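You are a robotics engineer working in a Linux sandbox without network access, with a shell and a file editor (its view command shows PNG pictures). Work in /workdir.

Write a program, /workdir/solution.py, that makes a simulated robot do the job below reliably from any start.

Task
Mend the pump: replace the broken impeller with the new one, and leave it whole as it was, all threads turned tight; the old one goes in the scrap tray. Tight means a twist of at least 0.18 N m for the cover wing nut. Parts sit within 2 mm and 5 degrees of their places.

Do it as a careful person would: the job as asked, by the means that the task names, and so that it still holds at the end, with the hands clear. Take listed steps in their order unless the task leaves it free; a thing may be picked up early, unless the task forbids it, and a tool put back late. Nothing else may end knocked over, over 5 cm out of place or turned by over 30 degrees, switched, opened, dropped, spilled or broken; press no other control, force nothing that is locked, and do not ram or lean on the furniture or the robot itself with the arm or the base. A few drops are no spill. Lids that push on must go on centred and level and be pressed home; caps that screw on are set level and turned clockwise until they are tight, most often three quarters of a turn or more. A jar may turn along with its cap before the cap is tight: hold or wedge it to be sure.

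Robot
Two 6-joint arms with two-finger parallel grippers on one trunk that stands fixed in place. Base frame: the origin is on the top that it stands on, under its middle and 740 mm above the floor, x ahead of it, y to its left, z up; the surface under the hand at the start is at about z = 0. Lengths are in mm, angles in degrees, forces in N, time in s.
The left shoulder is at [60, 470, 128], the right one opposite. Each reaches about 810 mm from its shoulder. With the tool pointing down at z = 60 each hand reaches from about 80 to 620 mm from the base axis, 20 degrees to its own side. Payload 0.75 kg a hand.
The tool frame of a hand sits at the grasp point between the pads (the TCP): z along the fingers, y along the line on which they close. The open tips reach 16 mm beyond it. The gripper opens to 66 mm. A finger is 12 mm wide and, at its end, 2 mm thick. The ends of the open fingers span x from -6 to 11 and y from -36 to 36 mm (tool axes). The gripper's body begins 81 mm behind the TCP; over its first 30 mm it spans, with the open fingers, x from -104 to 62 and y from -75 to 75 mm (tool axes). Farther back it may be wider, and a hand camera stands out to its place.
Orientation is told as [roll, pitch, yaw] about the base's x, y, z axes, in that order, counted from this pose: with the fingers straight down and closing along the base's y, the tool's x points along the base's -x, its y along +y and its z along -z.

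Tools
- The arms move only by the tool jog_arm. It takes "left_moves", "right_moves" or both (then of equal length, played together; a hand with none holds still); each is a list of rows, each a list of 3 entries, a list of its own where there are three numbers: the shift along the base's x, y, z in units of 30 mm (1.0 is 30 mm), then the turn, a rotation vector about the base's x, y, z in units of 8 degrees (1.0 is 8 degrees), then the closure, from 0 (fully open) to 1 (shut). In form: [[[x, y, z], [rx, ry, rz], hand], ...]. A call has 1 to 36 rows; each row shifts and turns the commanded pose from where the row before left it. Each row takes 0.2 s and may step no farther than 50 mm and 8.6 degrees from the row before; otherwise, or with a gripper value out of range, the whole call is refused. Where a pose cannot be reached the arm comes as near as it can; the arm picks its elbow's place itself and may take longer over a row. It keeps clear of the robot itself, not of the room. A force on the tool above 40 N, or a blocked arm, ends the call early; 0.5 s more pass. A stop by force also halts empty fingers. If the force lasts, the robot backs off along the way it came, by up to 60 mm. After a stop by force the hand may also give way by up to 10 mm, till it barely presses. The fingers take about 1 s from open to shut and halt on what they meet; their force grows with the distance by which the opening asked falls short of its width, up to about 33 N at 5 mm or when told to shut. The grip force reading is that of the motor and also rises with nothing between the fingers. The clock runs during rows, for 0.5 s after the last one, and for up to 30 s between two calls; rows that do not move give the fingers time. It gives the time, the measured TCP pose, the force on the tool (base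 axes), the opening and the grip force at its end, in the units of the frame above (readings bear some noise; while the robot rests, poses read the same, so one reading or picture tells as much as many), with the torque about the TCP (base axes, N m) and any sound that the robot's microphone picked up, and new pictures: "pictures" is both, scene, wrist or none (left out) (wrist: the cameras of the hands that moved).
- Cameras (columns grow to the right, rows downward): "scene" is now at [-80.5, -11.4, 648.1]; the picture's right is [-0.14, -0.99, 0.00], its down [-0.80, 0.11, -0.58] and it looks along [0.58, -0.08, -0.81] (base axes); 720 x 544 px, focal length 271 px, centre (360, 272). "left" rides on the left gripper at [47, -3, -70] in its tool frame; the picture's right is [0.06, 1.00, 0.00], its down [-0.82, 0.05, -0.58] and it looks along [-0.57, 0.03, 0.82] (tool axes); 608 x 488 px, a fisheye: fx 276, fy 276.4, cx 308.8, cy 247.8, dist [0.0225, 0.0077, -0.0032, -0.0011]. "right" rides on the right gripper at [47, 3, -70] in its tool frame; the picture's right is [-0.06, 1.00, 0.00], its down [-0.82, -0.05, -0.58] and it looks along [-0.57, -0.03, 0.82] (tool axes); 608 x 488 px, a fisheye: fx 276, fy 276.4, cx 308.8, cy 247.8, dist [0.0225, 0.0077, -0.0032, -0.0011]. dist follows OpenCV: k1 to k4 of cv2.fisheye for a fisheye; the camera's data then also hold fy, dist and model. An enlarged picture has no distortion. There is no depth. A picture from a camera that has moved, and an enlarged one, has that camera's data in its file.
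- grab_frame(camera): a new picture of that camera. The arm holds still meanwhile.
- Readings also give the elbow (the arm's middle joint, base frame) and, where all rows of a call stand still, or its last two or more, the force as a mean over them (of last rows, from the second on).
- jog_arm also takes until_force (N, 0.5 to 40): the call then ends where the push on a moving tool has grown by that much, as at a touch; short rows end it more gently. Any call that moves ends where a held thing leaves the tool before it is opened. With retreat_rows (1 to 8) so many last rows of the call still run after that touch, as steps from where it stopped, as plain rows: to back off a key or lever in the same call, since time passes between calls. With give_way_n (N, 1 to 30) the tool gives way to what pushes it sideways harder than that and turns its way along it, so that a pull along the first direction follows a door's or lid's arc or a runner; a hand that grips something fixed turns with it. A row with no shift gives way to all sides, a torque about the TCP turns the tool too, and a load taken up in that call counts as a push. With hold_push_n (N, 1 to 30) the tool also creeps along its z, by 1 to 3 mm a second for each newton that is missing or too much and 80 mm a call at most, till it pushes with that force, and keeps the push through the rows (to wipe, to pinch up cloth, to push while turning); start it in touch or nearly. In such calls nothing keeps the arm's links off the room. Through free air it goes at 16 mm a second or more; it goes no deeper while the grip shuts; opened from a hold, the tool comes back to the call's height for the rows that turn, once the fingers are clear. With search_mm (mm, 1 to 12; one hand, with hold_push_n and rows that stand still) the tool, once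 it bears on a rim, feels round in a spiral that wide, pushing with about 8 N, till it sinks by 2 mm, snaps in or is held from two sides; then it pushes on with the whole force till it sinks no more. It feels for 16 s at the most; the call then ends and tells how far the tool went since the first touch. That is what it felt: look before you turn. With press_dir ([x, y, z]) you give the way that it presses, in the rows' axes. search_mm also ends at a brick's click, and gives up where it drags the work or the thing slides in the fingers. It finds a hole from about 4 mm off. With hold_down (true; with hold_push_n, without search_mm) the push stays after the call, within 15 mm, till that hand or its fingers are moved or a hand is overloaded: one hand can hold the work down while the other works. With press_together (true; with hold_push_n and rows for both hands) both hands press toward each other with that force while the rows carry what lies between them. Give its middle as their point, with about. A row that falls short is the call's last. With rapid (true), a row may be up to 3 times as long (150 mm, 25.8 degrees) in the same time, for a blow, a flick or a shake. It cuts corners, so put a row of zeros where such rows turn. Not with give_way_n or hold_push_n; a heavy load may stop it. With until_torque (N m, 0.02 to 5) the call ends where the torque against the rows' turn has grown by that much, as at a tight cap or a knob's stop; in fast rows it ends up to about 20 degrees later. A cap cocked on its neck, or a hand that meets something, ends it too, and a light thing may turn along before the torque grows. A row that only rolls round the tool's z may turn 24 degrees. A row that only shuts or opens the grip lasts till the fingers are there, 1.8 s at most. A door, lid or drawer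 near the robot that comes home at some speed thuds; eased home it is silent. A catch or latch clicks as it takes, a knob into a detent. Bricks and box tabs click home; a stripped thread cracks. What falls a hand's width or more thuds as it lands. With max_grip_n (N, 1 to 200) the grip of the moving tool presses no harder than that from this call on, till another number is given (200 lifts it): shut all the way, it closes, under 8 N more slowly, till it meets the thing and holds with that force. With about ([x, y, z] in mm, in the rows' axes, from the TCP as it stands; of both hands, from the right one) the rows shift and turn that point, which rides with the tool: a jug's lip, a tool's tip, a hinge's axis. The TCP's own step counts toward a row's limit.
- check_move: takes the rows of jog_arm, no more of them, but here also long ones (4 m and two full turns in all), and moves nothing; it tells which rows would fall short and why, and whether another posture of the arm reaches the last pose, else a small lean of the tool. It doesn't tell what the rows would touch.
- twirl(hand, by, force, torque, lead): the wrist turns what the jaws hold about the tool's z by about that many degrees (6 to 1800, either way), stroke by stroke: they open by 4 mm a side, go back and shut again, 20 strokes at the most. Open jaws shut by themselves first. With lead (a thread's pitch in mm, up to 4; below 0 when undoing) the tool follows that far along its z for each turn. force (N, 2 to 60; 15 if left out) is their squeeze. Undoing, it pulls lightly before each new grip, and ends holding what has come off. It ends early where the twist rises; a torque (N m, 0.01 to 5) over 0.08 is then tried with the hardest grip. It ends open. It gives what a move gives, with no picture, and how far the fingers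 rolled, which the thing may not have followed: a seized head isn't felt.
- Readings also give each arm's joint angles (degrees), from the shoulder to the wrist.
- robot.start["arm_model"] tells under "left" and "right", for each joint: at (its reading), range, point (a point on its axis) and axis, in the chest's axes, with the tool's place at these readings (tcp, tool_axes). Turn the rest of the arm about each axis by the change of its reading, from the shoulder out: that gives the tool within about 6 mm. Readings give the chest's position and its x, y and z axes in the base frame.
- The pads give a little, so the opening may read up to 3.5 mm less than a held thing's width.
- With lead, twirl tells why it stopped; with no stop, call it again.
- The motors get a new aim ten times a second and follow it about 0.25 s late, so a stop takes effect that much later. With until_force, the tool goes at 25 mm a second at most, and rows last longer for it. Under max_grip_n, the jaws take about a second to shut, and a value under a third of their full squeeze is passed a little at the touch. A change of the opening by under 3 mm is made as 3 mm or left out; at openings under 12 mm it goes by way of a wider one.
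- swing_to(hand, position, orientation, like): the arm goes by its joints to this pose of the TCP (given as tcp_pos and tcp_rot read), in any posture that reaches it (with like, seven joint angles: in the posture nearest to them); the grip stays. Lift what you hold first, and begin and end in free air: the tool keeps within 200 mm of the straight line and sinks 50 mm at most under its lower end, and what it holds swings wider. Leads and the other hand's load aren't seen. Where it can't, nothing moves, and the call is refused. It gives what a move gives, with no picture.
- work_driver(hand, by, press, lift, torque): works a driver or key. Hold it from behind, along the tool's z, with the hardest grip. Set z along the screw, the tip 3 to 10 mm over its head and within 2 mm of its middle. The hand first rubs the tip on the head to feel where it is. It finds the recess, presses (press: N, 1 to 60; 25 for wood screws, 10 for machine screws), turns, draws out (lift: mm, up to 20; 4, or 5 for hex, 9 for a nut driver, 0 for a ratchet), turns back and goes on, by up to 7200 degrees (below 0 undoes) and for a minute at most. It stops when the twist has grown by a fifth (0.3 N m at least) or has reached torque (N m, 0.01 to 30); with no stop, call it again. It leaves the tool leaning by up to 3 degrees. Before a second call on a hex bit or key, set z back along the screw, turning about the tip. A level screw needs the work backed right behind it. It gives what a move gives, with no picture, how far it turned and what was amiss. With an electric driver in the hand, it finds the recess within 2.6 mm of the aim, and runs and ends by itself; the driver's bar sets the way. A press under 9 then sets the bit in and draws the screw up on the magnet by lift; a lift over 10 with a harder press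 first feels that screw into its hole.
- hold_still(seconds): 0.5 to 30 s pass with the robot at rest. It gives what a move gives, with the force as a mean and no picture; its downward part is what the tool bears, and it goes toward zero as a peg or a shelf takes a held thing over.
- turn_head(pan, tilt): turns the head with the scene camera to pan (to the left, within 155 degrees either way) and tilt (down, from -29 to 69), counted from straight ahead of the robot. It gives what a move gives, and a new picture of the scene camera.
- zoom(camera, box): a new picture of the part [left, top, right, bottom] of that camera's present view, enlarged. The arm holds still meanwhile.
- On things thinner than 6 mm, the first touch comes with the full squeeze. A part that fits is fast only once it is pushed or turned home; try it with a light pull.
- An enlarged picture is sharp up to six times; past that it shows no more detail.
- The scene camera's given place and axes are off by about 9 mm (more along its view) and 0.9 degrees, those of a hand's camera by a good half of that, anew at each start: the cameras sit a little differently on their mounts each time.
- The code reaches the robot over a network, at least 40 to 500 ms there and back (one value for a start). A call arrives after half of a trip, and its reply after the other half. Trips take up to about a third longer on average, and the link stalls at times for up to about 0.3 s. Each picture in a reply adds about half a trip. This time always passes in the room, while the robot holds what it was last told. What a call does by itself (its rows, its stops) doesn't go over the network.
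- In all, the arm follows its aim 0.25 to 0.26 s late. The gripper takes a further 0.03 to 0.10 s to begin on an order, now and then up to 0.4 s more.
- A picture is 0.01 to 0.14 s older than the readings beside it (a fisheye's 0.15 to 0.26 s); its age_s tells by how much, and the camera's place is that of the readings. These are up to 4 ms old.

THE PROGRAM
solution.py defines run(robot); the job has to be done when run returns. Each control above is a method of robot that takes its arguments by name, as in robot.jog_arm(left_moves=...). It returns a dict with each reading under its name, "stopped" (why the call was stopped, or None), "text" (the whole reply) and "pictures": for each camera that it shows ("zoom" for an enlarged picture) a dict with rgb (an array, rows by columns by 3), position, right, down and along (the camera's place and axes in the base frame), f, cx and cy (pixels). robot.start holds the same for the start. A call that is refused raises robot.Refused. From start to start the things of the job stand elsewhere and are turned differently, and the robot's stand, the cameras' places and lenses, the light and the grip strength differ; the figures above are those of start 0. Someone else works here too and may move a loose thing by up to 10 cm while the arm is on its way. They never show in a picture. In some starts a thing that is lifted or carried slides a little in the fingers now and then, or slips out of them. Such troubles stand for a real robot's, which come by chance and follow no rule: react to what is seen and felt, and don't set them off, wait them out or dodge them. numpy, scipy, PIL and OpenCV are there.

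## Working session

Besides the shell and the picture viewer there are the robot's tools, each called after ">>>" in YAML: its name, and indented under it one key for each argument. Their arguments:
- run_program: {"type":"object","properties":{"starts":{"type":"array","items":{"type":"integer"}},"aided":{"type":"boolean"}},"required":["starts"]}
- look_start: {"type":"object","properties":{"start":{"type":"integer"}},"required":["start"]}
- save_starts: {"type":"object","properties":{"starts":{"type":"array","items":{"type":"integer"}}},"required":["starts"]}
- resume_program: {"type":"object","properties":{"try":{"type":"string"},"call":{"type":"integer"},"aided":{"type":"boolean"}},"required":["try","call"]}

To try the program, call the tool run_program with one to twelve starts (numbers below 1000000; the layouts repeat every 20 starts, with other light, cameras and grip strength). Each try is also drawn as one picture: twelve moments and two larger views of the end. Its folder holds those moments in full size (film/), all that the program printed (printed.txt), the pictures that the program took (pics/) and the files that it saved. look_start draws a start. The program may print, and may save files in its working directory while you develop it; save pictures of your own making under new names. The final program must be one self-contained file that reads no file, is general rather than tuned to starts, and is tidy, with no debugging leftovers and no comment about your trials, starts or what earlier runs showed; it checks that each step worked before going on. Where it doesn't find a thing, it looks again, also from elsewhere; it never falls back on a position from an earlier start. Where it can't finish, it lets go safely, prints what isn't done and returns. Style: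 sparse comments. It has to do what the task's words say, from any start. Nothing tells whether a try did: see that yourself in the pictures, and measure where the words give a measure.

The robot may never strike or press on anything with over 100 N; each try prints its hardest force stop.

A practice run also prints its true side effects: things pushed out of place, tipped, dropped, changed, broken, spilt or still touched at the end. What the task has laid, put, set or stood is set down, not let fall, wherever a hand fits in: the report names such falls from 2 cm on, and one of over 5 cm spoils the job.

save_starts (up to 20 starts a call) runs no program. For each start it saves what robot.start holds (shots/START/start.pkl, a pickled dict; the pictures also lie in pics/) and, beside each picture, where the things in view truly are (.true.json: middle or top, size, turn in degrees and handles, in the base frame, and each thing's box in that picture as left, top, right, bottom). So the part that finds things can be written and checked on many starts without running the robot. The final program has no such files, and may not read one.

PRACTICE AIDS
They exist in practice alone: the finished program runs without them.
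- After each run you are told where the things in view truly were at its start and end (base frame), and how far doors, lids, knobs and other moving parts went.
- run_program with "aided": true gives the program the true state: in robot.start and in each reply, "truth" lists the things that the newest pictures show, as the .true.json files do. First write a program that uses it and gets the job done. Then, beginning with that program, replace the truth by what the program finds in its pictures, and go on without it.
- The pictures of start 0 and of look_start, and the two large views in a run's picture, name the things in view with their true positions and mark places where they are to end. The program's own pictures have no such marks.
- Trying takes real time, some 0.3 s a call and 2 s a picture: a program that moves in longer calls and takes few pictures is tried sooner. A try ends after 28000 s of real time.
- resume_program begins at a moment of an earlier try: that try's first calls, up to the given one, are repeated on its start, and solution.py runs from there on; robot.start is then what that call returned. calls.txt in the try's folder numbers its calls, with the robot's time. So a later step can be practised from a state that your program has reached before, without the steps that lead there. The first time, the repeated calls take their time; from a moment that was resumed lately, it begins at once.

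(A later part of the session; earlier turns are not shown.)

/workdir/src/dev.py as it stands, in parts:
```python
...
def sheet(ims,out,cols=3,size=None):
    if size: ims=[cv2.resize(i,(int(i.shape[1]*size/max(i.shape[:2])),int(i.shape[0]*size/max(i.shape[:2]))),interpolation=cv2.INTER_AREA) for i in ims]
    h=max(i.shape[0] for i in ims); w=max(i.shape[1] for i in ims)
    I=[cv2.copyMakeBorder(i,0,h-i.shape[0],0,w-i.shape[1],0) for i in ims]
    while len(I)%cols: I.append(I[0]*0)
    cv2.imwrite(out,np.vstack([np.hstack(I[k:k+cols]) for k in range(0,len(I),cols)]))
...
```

View /workdir/tmp/a.png

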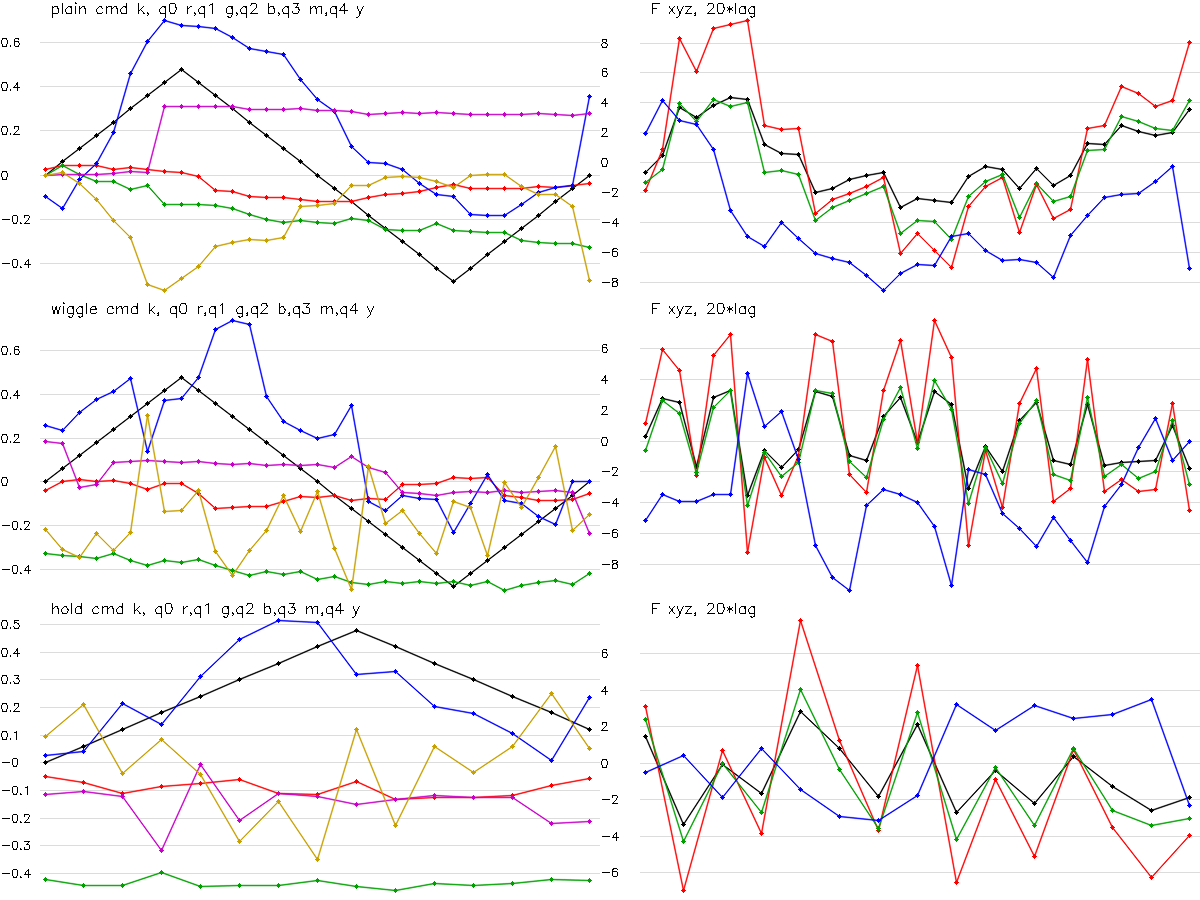

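```bash
cd /workdir && ls && ls src tmp runs && cat build.sh && cat src/a_base.py && cat src/b_arm.py
```

```text
build.sh
pics
runs
shots
solution.py
src
start0
tmp
runs:
002_start0
003_start0
004_start11
004_start3
005_start3
006_start3
007_start23
007_start3
008_start3
008_start8
009_start8
010_start8

src:
a_base.py
b_arm.py
dev.py
kin0.py
vis0.py

tmp:
a.jpg
a.png
b.png
cal.pkl
e3.py
e4.py
e5.py
e6.py
e7.py
g1.py
g2.py
k1.py
k2.py
k3.py
k4.py
k5.py
k6.py
k7.py
m.py
sc0.jpg
sc12.jpg
sc18.jpg
sc6.jpg
#!/bin/bash
# usage: build.sh files... -> solution.py
cat "$@" | grep -v '^from [a-z0-9_]* import \*' > /workdir/solution.py
import itertools

import cv2
import numpy as np
from scipy.optimize import least_squares
from scipy.spatial.transform import Rotation as Rot

DOWN = np.diag([-1.0, 1.0, -1.0])
JOINTS = [0, 1, 3, 4, 5, 6]


class Failed(Exception):
    pass


def norm(v):
    return float(np.linalg.norm(v))


def unit(v):
    return np.asarray(v, float) / (norm(v) + 1e-12)


def wrap(angle, period=360.0):
    return (angle + period / 2) % period - period / 2


def rot(vector):
    return cv2.Rodrigues(np.radians(np.asarray(vector, float)))[0]


def rotvec(R):
    return Rot.from_matrix(R).as_rotvec(degrees=True)


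def rz(angle):
    return rot([0, 0, angle])


def turn_onto(a, b):
    axis = np.cross(unit(a), unit(b))
    return rot(unit(axis) * np.degrees(np.arctan2(norm(axis), unit(a) @ unit(b))))


def pose(p=(0, 0, 0), R=None):
    T = np.eye(4)
    T[:3, 3] = p
    if R is not None:
        T[:3, :3] = R
    return T


def up(dz):
    return pose((0, 0, dz))


def inv(T):
    return pose(-T[:3, :3].T @ T[:3, 3], T[:3, :3].T)


def apply(T, points):
    return np.asarray(points, float) @ T[:3, :3].T + T[:3, 3]


def nudge(x):
    return pose(x[:3], rot(x[3:]))


def gap(A, B):
    return np.r_[A[:3, 3] - B[:3, 3], rotvec(A[:3, :3] @ B[:3, :3].T)]


def heading(T):
    return float(np.degrees(np.arctan2(T[1, 0] - T[0, 1], T[0, 0] + T[1, 1])))


def lean(T):
    return float(np.degrees(np.arccos(np.clip(T[2, 2], -1, 1))))


def upright(p, yaw=0.0):
    return pose(p, rz(yaw))


def nearest_rotation(M):
    u, _, v = np.linalg.svd(M)
    return u @ v

from a_base import *

class Chain:
    def __init__(self, model, chest):
        self.at = np.array(model['at'])[JOINTS]
        self.points = np.array(model['point'])[JOINTS] + chest
        self.axes = np.array([unit(model['axis'][j]) for j in JOINTS])
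        self.home = pose(np.array(model['tcp']) + chest, nearest_rotation(np.array(model['tool_axes']).T))

    def walk(self, q):
        T, axes, points = np.eye(4), [], []
        for axis, point, angle in zip(self.axes, self.points, q - self.at):
            axes.append(T[:3, :3] @ axis)
            points.append(apply(T, point))
            R = rot(axis * angle)
            T = T @ pose(point - R @ point, R)
        return T @ self.home, np.array(axes), np.array(points)

    def forward(self, q):
        return self.walk(q)[0]

    def jacobian(self, q, tip=(0, 0, 0)):
        T, axes, points = self.walk(q)
        return np.vstack([np.radians(np.cross(axes, apply(T, tip) - points).T), axes.T])

    def inverse(self, T, q):
        q, weight = np.array(q, float), np.array([1, 1, 1, 5, 5, 5.0])
        for _ in range(40):
            J = self.jacobian(q) * weight[:, None]
            step = np.linalg.solve(J.T @ J + 0.005 * np.eye(6), J.T @ (weight * gap(T, self.forward(q))))
            q += step * min(1, 20 / (np.abs(step).max() + 1e-9))
            if np.abs(step).max() < 2e-3:
                break
        return q


def tool_pose(spec):
    """A spec is [x, y, z, lean about x, lean about y, yaw]; its yaw counts whole turns."""
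    return pose(spec[:3], rot([spec[3], spec[4], 0]) @ rz(spec[5]) @ DOWN)


def tool_spec(T, near_yaw):
    tilt = turn_onto([0, 0, -1], T[:3, 2])
    yaw = heading(tilt.T @ T[:3, :3] @ DOWN)
    return np.r_[T[:3, 3], rotvec(tilt)[:2], near_yaw + wrap(yaw - near_yaw)]


class Arm:
    """One arm, driven by joint angles with its friction fed forward."""

    FRICTION = np.array([0.13, 1.10, 0.33, 0.14, 0.16, 0.18])
    SAG = np.array([0.0, -0.55, 0.15, 0.0, -0.75, 0.0])
    JITTER = np.array([0.07, 0.12, 0.17, 0.09, 0.15, 0.12])
    STIFFNESS = np.array([0.75, 1.8, 3.7, 0.4, 0.45, 0.12])
    REACH = 601.0
    ROLL = 168.0

    def __init__(self, link, side):
        self.link, self.side = link, side
        start = link.robot.start
        self.chain = Chain(start['arm_model'][side], np.array([0, 0, round(start['chest position'][2])]))
        self.sign = np.sign(self.chain.axes[0, 2])
        self.shoulder = self.chain.points[1]
        self.offsets, self.base = np.zeros(6), np.zeros(3)
        self.q = self.chain.at.copy()
        self.read(start)
        self.aim = pose(self.reported[:3, 3], DOWN) if lean(self.reported @ pose(R=DOWN)) < 3 else self.reported
        self.mount = inv(self.reported) @ camera_pose(start['pictures'][side])
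        self.closure = 0.0
        self.sense = np.zeros(6)

    def read(self, reply):
        R = Rot.from_euler('xyz', reply[self.side + '_tcp_rot'], degrees=True).as_matrix()
        self.reported = pose(reply[self.side + '_tcp_pos'], R @ DOWN)
        angles = np.array(reply[self.side + '_joint angles'])[JOINTS]
        fine = np.linalg.solve(self._normal(angles), self._weighted(angles).T @ (
            gap(self.reported, self.chain.forward(angles)) * [10, 10, 10, 25, 25, 25]))
        self.q = angles + fine
        self.width = reply[self.side + '_gripper_width']
        self.force = np.array(reply.get(self.side + '_mean force', reply[self.side + '_ft_force']))
        self.moment = np.array(reply[self.side + '_moment'])

    def _weighted(self, q):
        return self.chain.jacobian(q) * np.array([10, 10, 10, 25, 25, 25.0])[:, None]

    def _normal(self, q):
        J = self._weighted(q)
        return J.T @ J + 400 * np.eye(6)

    def tool(self, q=None):
        return pose(self.base) @ self.chain.forward((self.q if q is None else q) + self.offsets)

    def camera(self):
        return self.tool() @ self.mount

    def spec(self, q=None):
        q = self.q if q is None else q
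        return tool_spec(self.tool(q), self.sign * (q[0] - q[5]))

    def bearing(self, p):
        """The yaw at which the wrist's roll is in the middle of its range, with the tool over p."""
        d = np.asarray(p)[:2] - self.shoulder[:2]
        return float(np.degrees(np.arctan2(d[1], d[0])))

    def stretch(self, spec):
        T = tool_pose(spec)
        wrist = self.chain.walk(self.q)[2][4]
        return norm(apply(T, [0, 0, -norm(wrist - self.chain.forward(self.q)[:3, 3])]) - self.base - self.shoulder)

    def solve(self, spec, seed=None):
        seed = np.array(self.q if seed is None else seed)
        seed[0] = self.sign * self.bearing(spec)
        seed[5] = seed[0] - self.sign * spec[5]
        seed[2] = max(seed[2], 30)
        return self.chain.inverse(pose(-self.base) @ tool_pose(spec), seed + self.offsets) - self.offsets

    def reaches(self, spec, margin=0.0):
        if self.stretch(spec) > 612:
            return False
        q = self.solve(spec)
        points = self.chain.walk(q)[2]
        return (norm(gap(self.tool(q), tool_pose(spec))) < 0.3 and norm(points[4] - points[1]) < self.REACH - margin
                and q[2] > 12 and abs(q[5]) < self.ROLL + 3 and -100 < q[4] < 123 and -95 < q[1] < 66)

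    def lag(self):
        return self.chain.inverse(self.aim, self.q) - self.q - self.SAG

    def drive(self, aims, closure=None, **options):
        """Sends joint aims as rows; returns the last reply."""
        self.closure = self.closure if closure is None else closure
        limit = 24.0 if options.get('rapid') else 8.2
        rows, poses = [], []
        last = self.aim
        for q in aims:
            T = self.chain.forward(q + self.SAG)
            d = gap(T, last)
            n = int(max(norm(d[:3]) / 45, norm(d[3:]) / limit)) + 1
            rows += [[(d[:3] / 30 / n).tolist(), (d[3:] / 8 / n).tolist(), float(self.closure)]] * n
            poses += [T] * n
            last = T
        reply = None
        for k in range(0, len(rows), 36):
            reply = self.link.call('jog_arm', **{self.side + '_moves': rows[k:k + 36]}, pictures='none', **options)
            self.aim = poses[min(k + 36, len(rows)) - 1]
            if reply['stopped']:
                self.aim = self.chain.forward(self.q + self.SAG)
                self.sense = np.zeros(6)
                break
        return reply

    def follow(self, path, closure=None, learn=True, load=0.0, rest=1, **options):
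        """Plays joint waypoints; joints that have nowhere to go are left in the middle of their friction."""
        path = np.array(path)
        steps = np.diff(np.vstack([self.q, path]), axis=0)
        sense = np.zeros_like(steps)
        for k in range(len(path)):
            ahead = steps[k:k + 3].sum(0)
            sense[k] = np.where(np.abs(ahead) > 0.02, np.sign(ahead), sense[k - 1] if k else 0)
        aims = list(path + sense * self.FRICTION + load)
        self.sense = sense[-1]
        reply = self.drive(aims + aims[-1:] * rest, closure, **options)
        if learn and not reply['stopped']:
            miss = (path[-1] - self.q) * (self.sense != 0)
            self.aim = self.chain.forward(aims[-1] + self.SAG - np.clip(0.85 * miss, -3, 3))
        return reply

    def line(self, specs, pace=28.0, spin=8.0):
        here, q, path = self.spec(), self.q, []
        for spec in specs:
            d = np.asarray(spec, float) - here
            n = int(max(norm(d[:3]) / pace, norm(d[3:]) / spin)) + 1
            for k in range(1, n + 1):
                q = self.solve(here + d * k / n, q)
                path.append(q)
            here = here + d
        return path

    def go(self, *specs, pace=28.0, spin=8.0, **options):
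        if spin > 8:
            options['rapid'] = True
        return self.follow(self.line(specs, pace, spin), **options)

    def settle(self, spec, tip=(0, 0, 0), within=(0.35, 1.0, 0.7, 1.0), tries=10):
        """Trims the pose with as few joints as help; within: sideways, height, lean, yaw."""
        goal = tool_pose(spec) @ pose(tip)
        scale = np.array(within, float)[[0, 0, 1, 2, 2, 3]]
        for k in range(tries + 1):
            e = gap(goal, self.tool() @ pose(tip)) / scale
            miss = max(norm(e[:2]), abs(e[2]), norm(e[3:5]), abs(e[5]))
            if miss < 1 + 0.06 * k or k == tries:
                return miss
            J = self.chain.jacobian(self.q + self.offsets, tip) / scale[:, None]
            noise = ((J * self.JITTER) ** 2).sum(0)
            best, step = np.inf, None
            for use in itertools.product((False, True), repeat=6):
                use = np.array(use)
                if use.any():
                    x = np.zeros(6)
                    x[use] = np.linalg.solve(J[:, use].T @ J[:, use] + 0.1 * np.eye(use.sum()), J[:, use].T @ e)
                    cost = ((e - J @ x) ** 2).sum() + noise[use].sum()
                    if cost < best:
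                        best, step = cost, x
            n = int(np.abs(step).max() / 2) + 1
            self.follow([self.q + step * (i + 1) / n for i in range(n)])

    def jaws(self, width, rest=0):
        self.closure = float(np.clip(1 - width / 66, 0, 1))
        row = [[0, 0, 0], [0, 0, 0], self.closure]
        return self.link.call('jog_arm', **{self.side + '_moves': [row] * (1 + rest)}, pictures='none')


def camera_pose(picture):
    return pose(picture['position'], nearest_rotation(np.stack([picture[k] for k in ('right', 'down', 'along')], 1)))


class Link:
    def __init__(self, robot):
        self.robot = robot
        self.arms = {side: Arm(self, side) for side in ('left', 'right')}

    def call(self, name, **arguments):
        reply = getattr(self.robot, name)(**arguments)
        for side, arm in self.arms.items():
            if side + '_tcp_pos' in reply:
                arm.read(reply)
        return reply
```

```bash
cd /workdir && cat src/vis0.py && cat tmp/g1.py && cat src/dev.py && cat tmp/k2.py && cat tmp/e5.py
```

```text
import numpy as np, cv2
from scipy.spatial.transform import Rotation as Rot
from scipy.ndimage import map_coordinates
def pose(p=(0,0,0),R=None):
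    T=np.eye(4); T[:3,3]=p
    if R is not None: T[:3,:3]=R
    return T
def rz(a): return Rot.from_euler('z',a,degrees=True).as_matrix()
def inv(T): return pose(-T[:3,:3].T@T[:3,3],T[:3,:3].T)
def app(T,P): return np.asarray(P,float)@T[:3,:3].T+T[:3,3]
class View:
    def __init__(s,pic):
        R=np.stack([pic['right'],pic['down'],pic['along']],1); u,_,v=np.linalg.svd(R)
        s.T=pose(pic['position'],u@v); s.rgb=pic['rgb']
        s.f=np.array([pic['f'],pic.get('fy',pic['f'])]); s.c=np.array([pic['cx'],pic['cy']])-.5
        s.k=np.array(pic['dist']) if pic.get('model')=='fisheye' else None
        s.img=cv2.GaussianBlur(np.sqrt(s.rgb.astype(np.float32)+8)*16,(0,0),.8)
    def proj(s,P):
        if s.k is None: return P[...,:2]/np.maximum(P[...,2:],1e-3)*s.f+s.c
        r=np.hypot(P[...,0],P[...,1])+1e-9; t=np.arctan2(r,P[...,2]); t2=t*t
        d=t*(1+t2*(s.k[0]+t2*(s.k[1]+t2*(s.k[2]+t2*s.k[3]))))
        return P[...,:2]*(d/r)[...,None]*s.f+s.c
    def ray(s,uv):
        m=(np.asarray(uv,float)-s.c)/s.f
        if s.k is None: d=np.concatenate([m,np.ones(m.shape[:-1]+(1,))],-1); return d/np.linalg.norm(d,axis=-1,keepdims=True)
        d=np.linalg.norm(m,axis=-1)+1e-9; t=d.copy()
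        for _ in range(8):
            t2=t*t; t=d/(1+t2*(s.k[0]+t2*(s.k[1]+t2*(s.k[2]+t2*s.k[3]))))
        return np.concatenate([m*(np.sin(t)/d)[...,None],np.cos(t)[...,None]],-1)
class Model:
    def __init__(s): s.P=[];s.D=[];s.tag=[];s.cyl=[];s.box=[];s.sil=[]
    def _add(s,P,D,tag): s.P.append(P);s.D.append(D);s.tag+= [tag]*len(P)
    def circle(s,r,z,x=0,y=0,step=3,tag=''):
        a=np.linspace(0,2*np.pi,max(20,int(2*np.pi*r/step)),endpoint=False)
        s._add(np.c_[x+r*np.cos(a),y+r*np.sin(a),z+0*a],np.c_[-np.sin(a),np.cos(a),0*a],tag)
    def line(s,a,b,step=3,tag=''):
        a=np.array(a,float);b=np.array(b,float);L=np.linalg.norm(b-a);n=max(2,int(L/step))
        s._add(a+np.outer((np.arange(n)+.5)/n,b-a),np.tile((b-a)/L,(n,1)),tag)
    def edges(s,eye):
        P=list(s.P);D=list(s.D);tag=list(s.tag)
        for x,y,r,z0,z1,t in s.sil:
            d=eye[:2]-[x,y];L=np.linalg.norm(d)
            if L<r*1.05: continue
            n=max(2,int((z1-z0)/3))
            for sg in (1,-1):
                a=np.arctan2(d[1],d[0])+sg*np.arccos(r/L)
                P.append(np.c_[np.full(n,x+r*np.cos(a)),np.full(n,y+r*np.sin(a)),z0+(z1-z0)*(np.arange(n)+.5)/n]);D.append(np.tile([0,0,1.],(n,1)));tag+=[t]*n
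        return np.vstack(P),np.vstack(D),np.array(tag)
    def hidden(s,eye,P,eps=.25):
        d=P-eye; h=np.zeros(len(P),bool); d=np.where(np.abs(d)<1e-9,1e-9,d)
        for x,y,r,z0,z1 in s.cyl:
            o=eye[:2]-[x,y];a=(d[:,:2]**2).sum(1);b=d[:,:2]@o;c=o@o-(r-eps)**2;q=b*b-a*c;sq=np.sqrt(np.maximum(q,0))
            ta=(z0+eps-eye[2])/d[:,2];tb=(z1-eps-eye[2])/d[:,2]
            t0=np.maximum((-b-sq)/a,np.minimum(ta,tb));t1=np.minimum((-b+sq)/a,np.maximum(ta,tb))
            h|=(q>0)&(t0<t1)&(t0<1)&(t1>0)
        for lo,hi in s.box:
            ta=(np.array(lo)+eps-eye)/d;tb=(np.array(hi)-eps-eye)/d
            t0=np.minimum(ta,tb).max(1);t1=np.maximum(ta,tb).min(1)
            h|=(t0<t1)&(t0<1)&(t1>0)
        return h
def sample(v,m,T):
    eye=inv(T)[:3,3];P,D,tag=m.edges(eye);k=~m.hidden(eye,P);P,D,tag=P[k],D[k],tag[k]
    uv=v.proj(app(T,P));t=v.proj(app(T,P+.1*D))-uv;t/=np.linalg.norm(t,axis=1,keepdims=True)+1e-9
    h,w=v.img.shape[:2];k=(uv[:,0]>3)&(uv[:,0]<w-4)&(uv[:,1]>3)&(uv[:,1]<h-4)
    return P[k],uv[k],np.c_[-t[k,1],t[k,0]],tag[k]
def profile(v,uv,n,R):
    o=np.arange(-R-1,R+1.01,.5);t=np.c_[n[:,1],-n[:,0]];acc=0
    for j in (-1,0,1):
        q=(uv[:,None]+o[None,:,None]*n[:,None]+j*t[:,None]).astype(np.float32)
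        acc=acc+cv2.remap(v.img,q[...,0],q[...,1],cv2.INTER_LINEAR,borderMode=cv2.BORDER_REPLICATE)/3
    return o[2:-2],np.linalg.norm(acc[:,3:-1]-acc[:,1:-3],axis=2)
def match(v,uv,n,R,thr=4):
    o,g=profile(v,uv,n,R)
    pk=np.zeros_like(g);pk[:,1:-1]=g[:,1:-1]*((g[:,1:-1]>=g[:,:-2])&(g[:,1:-1]>g[:,2:]))
    sc=np.minimum(pk,40)**.5*np.exp(-.5*(o/(R*.6))**2)*(pk>thr);i=np.clip(sc.argmax(1),1,len(o)-2);a=np.arange(len(g))
    y0,y1,y2=g[a,i-1],g[a,i],g[a,i+1]
    return o[i]+.25*np.clip((y0-y2)/np.minimum(y0-2*y1+y2,-1e-6),-2,2),(sc.max(1)>0)*np.minimum(y1/15,1)
def fit(v,m,T,Rs=(12,8,6,4,3,2,2),mask=None):
    for R in Rs:
        P,uv,n,tag=sample(v,m,T)
        if mask is not None:
            k=~mask[uv[:,1].astype(int),uv[:,0].astype(int)];P,uv,n,tag=P[k],uv[k],n[k],tag[k]
        d,w=match(v,uv,n,R);tg=uv+d[:,None]*n;c=P.mean(0)
        def upd(x): R_=Rot.from_rotvec(x[3:]).as_matrix(); return T@pose(x[:3]+c-R_@c,R_)
        for _ in range(4):
            r=((v.proj(app(T,P))-tg)*n).sum(1)
            J=np.stack([(((v.proj(app(upd(e*1e-4),P))-tg)*n).sum(1)-r)/1e-4 for e in np.eye(6)],1)
            W=w/(1+(r/(R*.25))**2)
            T=upd(-np.linalg.solve(J.T@(J*W[:,None])+np.diag([1e-2]*3+[100]*3),J.T@(W*r)))
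    r=((v.proj(app(T,P))-tg)*n).sum(1)
    return T,dict(P=P,tg=tg,n=n,w=w,r=r,tag=tag,good=((np.abs(r)<.8)&(w>0)).mean())
def shift(v,m,T,R,mask=None):
    P,uv,n,tag=sample(v,m,T)
    im=cv2.GaussianBlur(v.img,(0,0),1.5);gx=cv2.Sobel(im,-1,1,0)/8;gy=cv2.Sobel(im,-1,0,1)/8
    o=np.arange(-R,R+1,2);ox,oy=[a.ravel() for a in np.meshgrid(o,o)]
    h,w=im.shape[:2];x=np.clip(uv[:,0,None]+ox+.5,0,w-1).astype(int);y=np.clip(uv[:,1,None]+oy+.5,0,h-1).astype(int)
    a=np.linalg.norm(gx[y,x]*n[:,0,None,None]+gy[y,x]*n[:,1,None,None],axis=2);b=np.linalg.norm(gx[y,x]*n[:,1,None,None]-gy[y,x]*n[:,0,None,None],axis=2)
    sc=(np.clip(a-2*b,0,8)).mean(0);i=sc.argmax();c=uv.mean(0)
    r0,r1=v.ray(c),v.ray(c+[ox[i],oy[i]])
    return pose(R=Rot.from_rotvec(np.cross(r0,r1)).as_matrix())@T
def draw(v,m,T,k=1):
    im=cv2.resize(v.rgb[:,:,::-1],None,fx=k,fy=k,interpolation=cv2.INTER_CUBIC)
    for p in sample(v,m,T)[1]: cv2.circle(im,tuple((((p+.5)*k-.5)*8).round().astype(int)),7,(0,255,0),-1,cv2.LINE_AA,3)
    return im
import sys;sys.path.insert(0,'src')
from dev import *;from vis0 import *
G=dict(rc=43,zc=110,zc0=105,rs=16,zs=145,ri=12,ex=70,ey=9,bx=80,by0=-60,by1=60,bz=3,rn=8,zn=120,rh=43,zh=60)
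def pump(G):
    g=type('G',(),G);m=Model()
    m.circle(g.rc,g.zc,tag='cover');m.circle(g.rc,g.zc0,tag='cover0');m.circle(g.rs,g.zs,step=2,tag='spout');m.circle(g.ri,g.zs,step=2,tag='bore');m.circle(g.rh,g.zh,tag='hous0')
    m.cyl+=[(0,0,g.rc,g.zh,g.zc),(0,0,g.rs,g.zc,g.zs)];m.sil+=[(0,0,g.rh,g.zh,g.zc0,'hsil')]
    for s in (1,-1):
        for t in (1,-1): m.line((s*43,t*g.ey,g.zc),(s*g.ex,t*g.ey,g.zc),tag='ear')
        m.line((s*g.ex,-g.ey,g.zc),(s*g.ex,g.ey,g.zc),tag='earend')
        m.circle(g.rn,g.zn,s*60,step=2,tag='nut');m.cyl.append((s*60,0,g.rn,110,g.zn))
        m.box+=[((s*60+6,-2,114),(s*60+18,2,130)),((s*60-18,-2,114),(s*60-6,2,130))]
        m.line((s*g.bx,g.by0,g.bz),(s*g.bx,g.by1,g.bz),step=4,tag='bx')
    m.line((-g.bx,g.by0,g.bz),(g.bx,g.by0,g.bz),step=4,tag='by0');m.line((-g.bx,g.by1,g.bz),(g.bx,g.by1,g.bz),step=4,tag='by1')
    m.box+=[((-70,-9,95),(70,9,110)),((-35,-52,0),(35,45,40)),((8,0,65),(36,78,95))]
    return m
if __name__=='__main__':
    m=pump(G);out=[]
    for p,k in (('runs/002_start0/pics/008_zoom.png',1.3),('runs/003_start0/pics/070_zoom.png',1.5),('runs/003_start0/pics/077_right.png',1.5),('runs/003_start0/pics/067_right.png',1.5)):
        v=View(loadpic(p));T0=pose([209,45,0],rz(-105));T=inv(v.T)@T0
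        T=shift(v,m,T,60);T,i=fit(v,m,T);E=T0@inv(T)@inv(v.T)
        print(i['good'],(T0@inv(T))[:3,3]-v.T[:3,3],Rot.from_matrix(E[:3,:3]).as_rotvec(degrees=True))
        out.append(draw(v,m,T,k))
    sheet(out,'tmp/a.jpg',2)
import json,glob,pickle,numpy as np,cv2,os
def loadpic(path):
    d=json.load(open(path[:-4]+'.json'))
    for k in ('position','right','down','along','dist'):
        if k in d: d[k]=np.array(d[k],float)
    d['rgb']=cv2.imread(path)[:,:,::-1].copy()
    return d
def sheet(ims,out,cols=3,size=None):
    if size: ims=[cv2.resize(i,(int(i.shape[1]*size/max(i.shape[:2])),int(i.shape[0]*size/max(i.shape[:2]))),interpolation=cv2.INTER_AREA) for i in ims]
    h=max(i.shape[0] for i in ims); w=max(i.shape[1] for i in ims)
    I=[cv2.copyMakeBorder(i,0,h-i.shape[0],0,w-i.shape[1],0) for i in ims]
    while len(I)%cols: I.append(I[0]*0)
    cv2.imwrite(out,np.vstack([np.hstack(I[k:k+cols]) for k in range(0,len(I),cols)]))
def refine(builder,G,keys,views,Ts,masks,iters=3,Rs=(3,2),R=2.5,verbose=True):
    import vis0 as V
    from scipy.spatial.transform import Rotation as Rot
    G=dict(G)
    for it in range(iters):
        m=builder(G);ms=[builder({**G,k:G[k]+1e-4}) for k in keys];H=np.eye(len(keys))*1e-1;b=np.zeros(len(keys));gs=[]
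        for j,(v,mask) in enumerate(zip(views,masks)):
            T,info=V.fit(v,m,Ts[j],Rs,mask);Ts[j]=T;gs.append(info['good']);eye=V.inv(T)[:3,3]
            PA=m.edges(eye)[0];from scipy.spatial import cKDTree
            idx=cKDTree(PA).query(info['P'])[1];P,tg,n,w,r=[info[k] for k in ('P','tg','n','w','r')]
            res=lambda T,P:((v.proj(V.app(T,P))-tg)*n).sum(1)
            def pts(mm):
                Q=mm.edges(eye)[0]
                return Q[idx] if len(Q)==len(PA) else P
            Jg=np.stack([(res(T,pts(mm))-r)/1e-4 for mm in ms],1)
            Jp=np.stack([(res(T@V.pose(e[:3]*1e-4,Rot.from_rotvec(e[3:]*1e-4).as_matrix()),P)-r)/1e-4 for e in np.eye(6)],1)
            W=w/(1+(r/.5)**2);A=np.linalg.inv(Jp.T@(Jp*W[:,None])+np.eye(6)*1e-3);B=Jg.T@(Jp*W[:,None])
            H+=Jg.T@(Jg*W[:,None])-B@A@B.T;b+=Jg.T@(W*r)-B@A@(Jp.T@(W*r))
        d=-np.linalg.solve(H,b)
        for k,x in zip(keys,d): G[k]+=x
        if verbose: print(np.round(np.mean(gs),3),{k:round(float(G[k]),2) for k in keys})
    return G
def plot(series,w=600,h=300,title=''):
    im=np.full((h,w,3),255,np.uint8);cols=[(0,0,0),(0,0,255),(0,160,0),(255,0,0),(200,0,200),(0,160,200),(200,160,0),(120,120,120)]
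    S=[(np.arange(len(s)),np.asarray(s,float)) if not isinstance(s,tuple) else s for s in series]
    lo=min(s[1].min() for s in S);hi=max(s[1].max() for s in S)+1e-6;x0=min(s[0].min() for s in S);x1=max(s[0].max() for s in S)+1e-6
    Y=lambda y:h-10-(y-lo)/(hi-lo)*(h-30);st=10**np.floor(np.log10((hi-lo)/2.5));st*=2 if (hi-lo)/st>12 else 1
    for y in np.arange(np.ceil(lo/st)*st,hi,st):
        cv2.line(im,(40,int(Y(y))),(w,int(Y(y))),(220,220,220));cv2.putText(im,'%g'%round(y,3),(0,int(Y(y))+4),0,.4,(0,0,0))
    for (x,y),c in zip(S,cols*3):
        P=np.c_[45+(x-x0)/(x1-x0)*(w-55),Y(y)].astype(np.int32);cv2.polylines(im,[P],False,c,1,cv2.LINE_AA)
        for p in P: cv2.circle(im,tuple(map(int,p)),2,c,-1)
    cv2.putText(im,title,(50,13),0,.5,(0,0,0));return im
import sys;sys.path[:0]=['src','tmp']
from dev import *;from kin0 import *
from scipy.optimize import least_squares
np.set_printoptions(suppress=True,linewidth=200,precision=2)
D=pickle.load(open('tmp/cal.pkl','rb'))
for run in ('004_start3','004_start11'):
  for hand in ('right','left'):
    L=[d for d in D if d[0]==run and d[1]==hand];ch=Chain(L[0][4][hand]);fk=ch.fk;T0=L[0][2]
    Tt=[tcp(d[3],hand) for d in L]
    q=np.array([ch.ik(T,np.array(d[3][hand+'_joint angles'])[I6],2) for d,T in zip(L,Tt)])
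    A=np.vstack([np.hstack([T[:3,:3],np.eye(3)]) for T in Tt]);b=np.concatenate([d[5][:3,3]-T[:3,3] for d,T in zip(L,Tt)]);x=np.linalg.lstsq(A,b)[0]
    print(run,hand,'mount/base offset',x,np.abs(A@x-b).max())
    M=pose([47,3 if hand=='right' else -3,-70],(inv(Tt[0])@L[0][5])[:3,:3])
    good=np.array([d[7]>.75 for d in L]);dq_=np.diff(np.vstack([q[:1],q]),axis=0)
    def res(x):
        o=[]
        for k,d in enumerate(L):
            if not good[k]: continue
            C=fk(q[k]+x[:6])@M@ex(x[6:12]);Tp=T0@ex([x[12],x[13],0,0,0,x[14]])
            e=df(T0@inv(Tp)@C@pose([0,0,150]),d[6]@pose([0,0,150]));o.append(e*[1,1,1,2,2,2])
        return np.r_[np.ravel(o),x[:6]*.02,x[6:9]*.02,x[9:12]*.1,x[12:15]*.5]
    s=least_squares(res,np.zeros(15),loss='soft_l1',f_scale=.5);r=res(s.x)[:6*good.sum()].reshape(-1,6)/[1,1,1,2,2,2]
    print('  rms',r.std(0),'off',s.x[:6],'cam',s.x[6:12],s.x[12:])
    if hand=='right':
        for a,k in zip(r,np.where(good)[0]): print('   ',a,q[k].round(0),dq_[k].round(0),np.array(L[k][3][hand+'_ft_force']))
import pickle
def run(robot):
    L=Link(robot);s=robot.start;log=[];rng=np.random.default_rng(0)
    T={t['name']:t for t in s['truth'] if 'centre' in t};c=np.array(T['pump cover']['centre'])*[1,1,0]
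    L.arms['left'].go([260,330,220,0,0,0])
    for side in ('right','left'):
        a=L.arms[side];b=a.bearing(c);u=np.array([np.cos(np.radians(b)),np.sin(np.radians(b)),0]);w=np.array([-u[1],u[0],0])
        def pic(tag):
            r=L.call('grab_frame',camera=side);log.append((side,tag,a.q.copy(),a.width,r['pictures'][side]));return r
        for yaw,(du,dw),z in ((-130,(-20,0),190),(-65,(-10,50),200),(0,(-70,0),185),(65,(-10,-50),200),(130,(-40,0),185),(40,(30,0),185),(-30,(-40,-40),240)):
            cam=c+du*u+dw*w+[0,0,z+70];R=turn_onto([0,0,-1],c+[0,0,70]-cam)@rz(b+yaw)@DOWN@rot([0,-3,0])
            sp=tool_spec(pose(cam-R@[47,0,-70],R),b+yaw)
            while not a.reaches(sp,8): sp[:3]-=u*8
            a.go(sp,spin=16,rest=2);print(side,sp.round(),(a.spec()-sp).round(1));pic('cal')
        if side=='right':
          for i in range(12):
            sp=np.r_[c+[0,0,180]+rng.uniform(-15,15,3),0,0,b+rng.uniform(-30,30)];n=len(log);t0=L.call('hold_still',seconds=.5)['t']
            a.go(sp);e0=a.spec()-sp;m=a.settle(sp);e1=a.spec()-sp;r=L.call('hold_still',seconds=1.5)
            print(e0.round(1),round(m,2),e1.round(1),(a.spec()-sp).round(1),round(r['t']-t0,1))
        a.go([120,-a.sign*130,130,0,0,a.sign*90-a.sign*0],spin=16) if False else a.go([170,-a.sign*170,200,0,0,0],spin=16)
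        for wd in (66,40,18,0):
            a.jaws(wd,2);pic('fing')
            r=L.call('zoom',camera=side,box=[200,170,420,330]);log.append((side,'fz',a.q.copy(),a.width,r['pictures']['zoom']))
        a.jaws(30)
        if side=='right':
          sc=s['pictures']['scene']
          for yaw in (0,90):
            p=np.array([250,-150,260.]);ax=np.cross(np.cross([0,0,1],p-sc['position']),p-sc['position'])
            a.go(tool_spec(pose(p,turn_onto([0,0,-1],ax)@rz(yaw-22)@DOWN),0),spin=16,rest=2)
            d=apply(a.tool(),[0,0,-30])-sc['position'];uu,vv=sc['cx']+sc['f']*d@sc['right']/(d@sc['along']),sc['cy']+sc['f']*d@sc['down']/(d@sc['along'])
            r=L.call('zoom',camera='scene',box=[int(uu-65),int(vv-49),int(uu+65),int(vv+49)]);log.append((side,'sz',a.q.copy(),a.width,r['pictures']['zoom']))
        a.jaws(66);a.go([260,-a.sign*330,220,0,0,0],spin=16)
        pickle.dump((s,log),open('log.pkl','wb'))
```

View /workdir/start0/pics/000_scene.png

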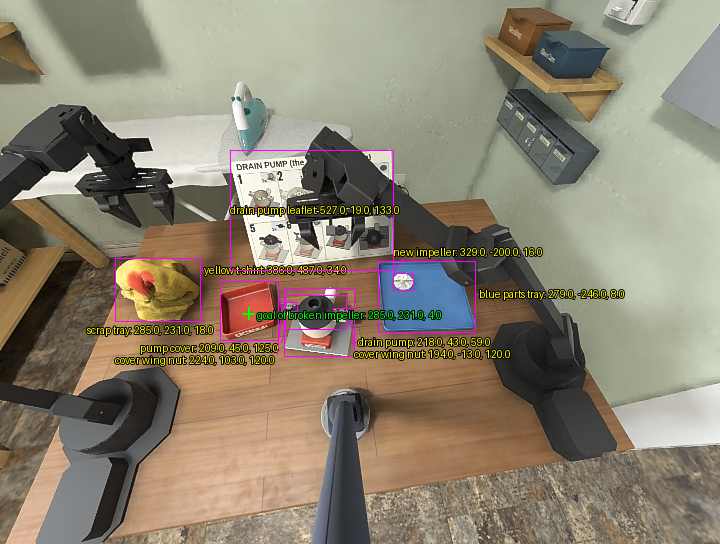

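```bash
cd /workdir && ls runs/008_start3 runs/008_start3/pics pics start0 start0/pics && cat shots/3/pics/*scene.true.json | head -80
```

```text
pics:

runs/008_start3:
calls.txt
film
film.png
log.pkl
pics
printed.txt
solution.py

runs/008_start3/pics:
000_left.json
000_left.png
000_right.json
000_right.png
000_scene.json
000_scene.png
003_right.json
003_right.png
006_right.json
006_right.png
008_right.json
008_right.png
010_right.json
010_right.png
013_right.json
013_right.png
015_right.json
015_right.png
017_right.json
017_right.png
148_right.json
148_right.png
149_zoom.json
149_zoom.png
151_right.json
151_right.png
152_zoom.json
152_zoom.png
154_right.json
154_right.png
155_zoom.json
155_zoom.png
157_right.json
157_right.png
158_zoom.json
158_zoom.png
162_zoom.json
162_zoom.png
164_zoom.json
164_zoom.png
169_left.json
169_left.png
171_left.json
171_left.png
173_left.json
173_left.png
175_left.json
175_left.png
178_left.json
178_left.png
180_left.json
180_left.png
182_left.json
182_left.png
185_left.json
185_left.png
186_zoom.json
186_zoom.png
189_left.json
189_left.png
190_zoom.json
190_zoom.png
192_left.json
192_left.png
193_zoom.json
193_zoom.png
195_left.json
195_left.png
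196_zoom.json
196_zoom.png

start0:
pics

start0/pics:
000_left.json
000_left.png
000_right.json
000_right.png
000_scene.json
000_scene.png
{"time_s": 0.0, "things": [{"name": "drain pump", "centre": [276.0, -11.0, 59.0], "size": [160.0, 138.0, 118.0], "yaw": -95.0, "tilt": 0, "foot_top_z": [0.0, 118.0], "box": [296, 256, 368, 329]}, {"name": "new impeller", "centre": [369.0, -256.0, 16.0], "size": [56.0, 56.0, 24.0], "yaw": -89.0, "tilt": 0, "foot_top_z": [4.0, 28.0], "box": [409, 246, 430, 265]}, {"name": "lint screen", "centre": [267.0, -10.0, 112.0], "size": [75.0, 75.0, 24.0], "yaw": -95.0, "tilt": 0, "foot_top_z": [100.0, 124.0]}, {"name": "pump cover", "centre": [267.0, -10.0, 125.0], "size": [140.0, 86.0, 40.0], "yaw": -95.0, "tilt": 0, "foot_top_z": [105.0, 145.0], "box": [295, 263, 363, 299]}, {"name": "cover wing nut", "centre": [272.0, 49.0, 120.0], "size": [36.0, 16.0, 20.0], "yaw": -95.0, "tilt": 0, "foot_top_z": [110.0, 130.0], "box": [290, 276, 308, 285]}, {"name": "cover wing nut", "centre": [262.0, -70.0, 120.0], "size": [36.0, 16.0, 20.0], "yaw": -95.0, "tilt": 0, "foot_top_z": [110.0, 130.0], "box": [349, 272, 366, 281]}, {"name": "scrap tray", "top": [324.0, 196.0, 4.0], "size": [124.0, 124.0], "yaw": -95.0}, {"name": "scrap tray", "centre": [324.0, 196.0, 18.0], "size": [130.0, 130.0, 35.0], "yaw": -95.0, "tilt": 0, "foot_top_z": [0.0, 35.0], "box": [208, 265, 274, 321]}, {"name": "drain pump leaflet", "centre": [576.0, -41.0, 133.0], "size": [420.0, 193.0, 265.0], "yaw": -94.0, "tilt": 0, "foot_top_z": [0.0, 265.0], "box": [230, 112, 409, 241]}, {"name": "blue parts tray", "centre": [325.0, -307.0, 8.0], "size": [240.0, 220.0, 16.0], "yaw": -89.0, "tilt": 0, "foot_top_z": [0.0, 16.0], "box": [389, 228, 504, 312]}, {"name": "yellow t-shirt", "centre":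 [436.0, 437.0, 34.0], "corners": [[334.0, 361.0, 6.0], [417.0, 329.0, 13.0], [546.0, 426.0, 9.0], [460.0, 538.0, 2.0]], "top_z": 120.0, "own_corners": [[437.0, 368.0, 2.0], [437.0, 424.0, 1.0], [530.0, 465.0, 1.0], [355.0, 378.0, 5.0]], "lies_open": 0.21, "neck": [442.0, 528.0, 2.0], "box": [99, 234, 193, 304]}]}
```

```bash
cd /workdir && cat > tmp/m.py <<'E'
import sys;sys.path.insert(0,'src')
from dev import *
d='runs/008_start3/pics/'
sheet([cv2.imread(d+n+'.png') for n in ('003_right','008_right','015_right','148_right','151_right','157_right')],'tmp/a.jpg',3)
sheet([cv2.imread(d+n+'.png') for n in ('149_zoom','152_zoom','155_zoom','158_zoom','162_zoom','164_zoom')],'tmp/b.jpg',3,608)
E
python3 tmp/m.py
```

```text
(no output)
```

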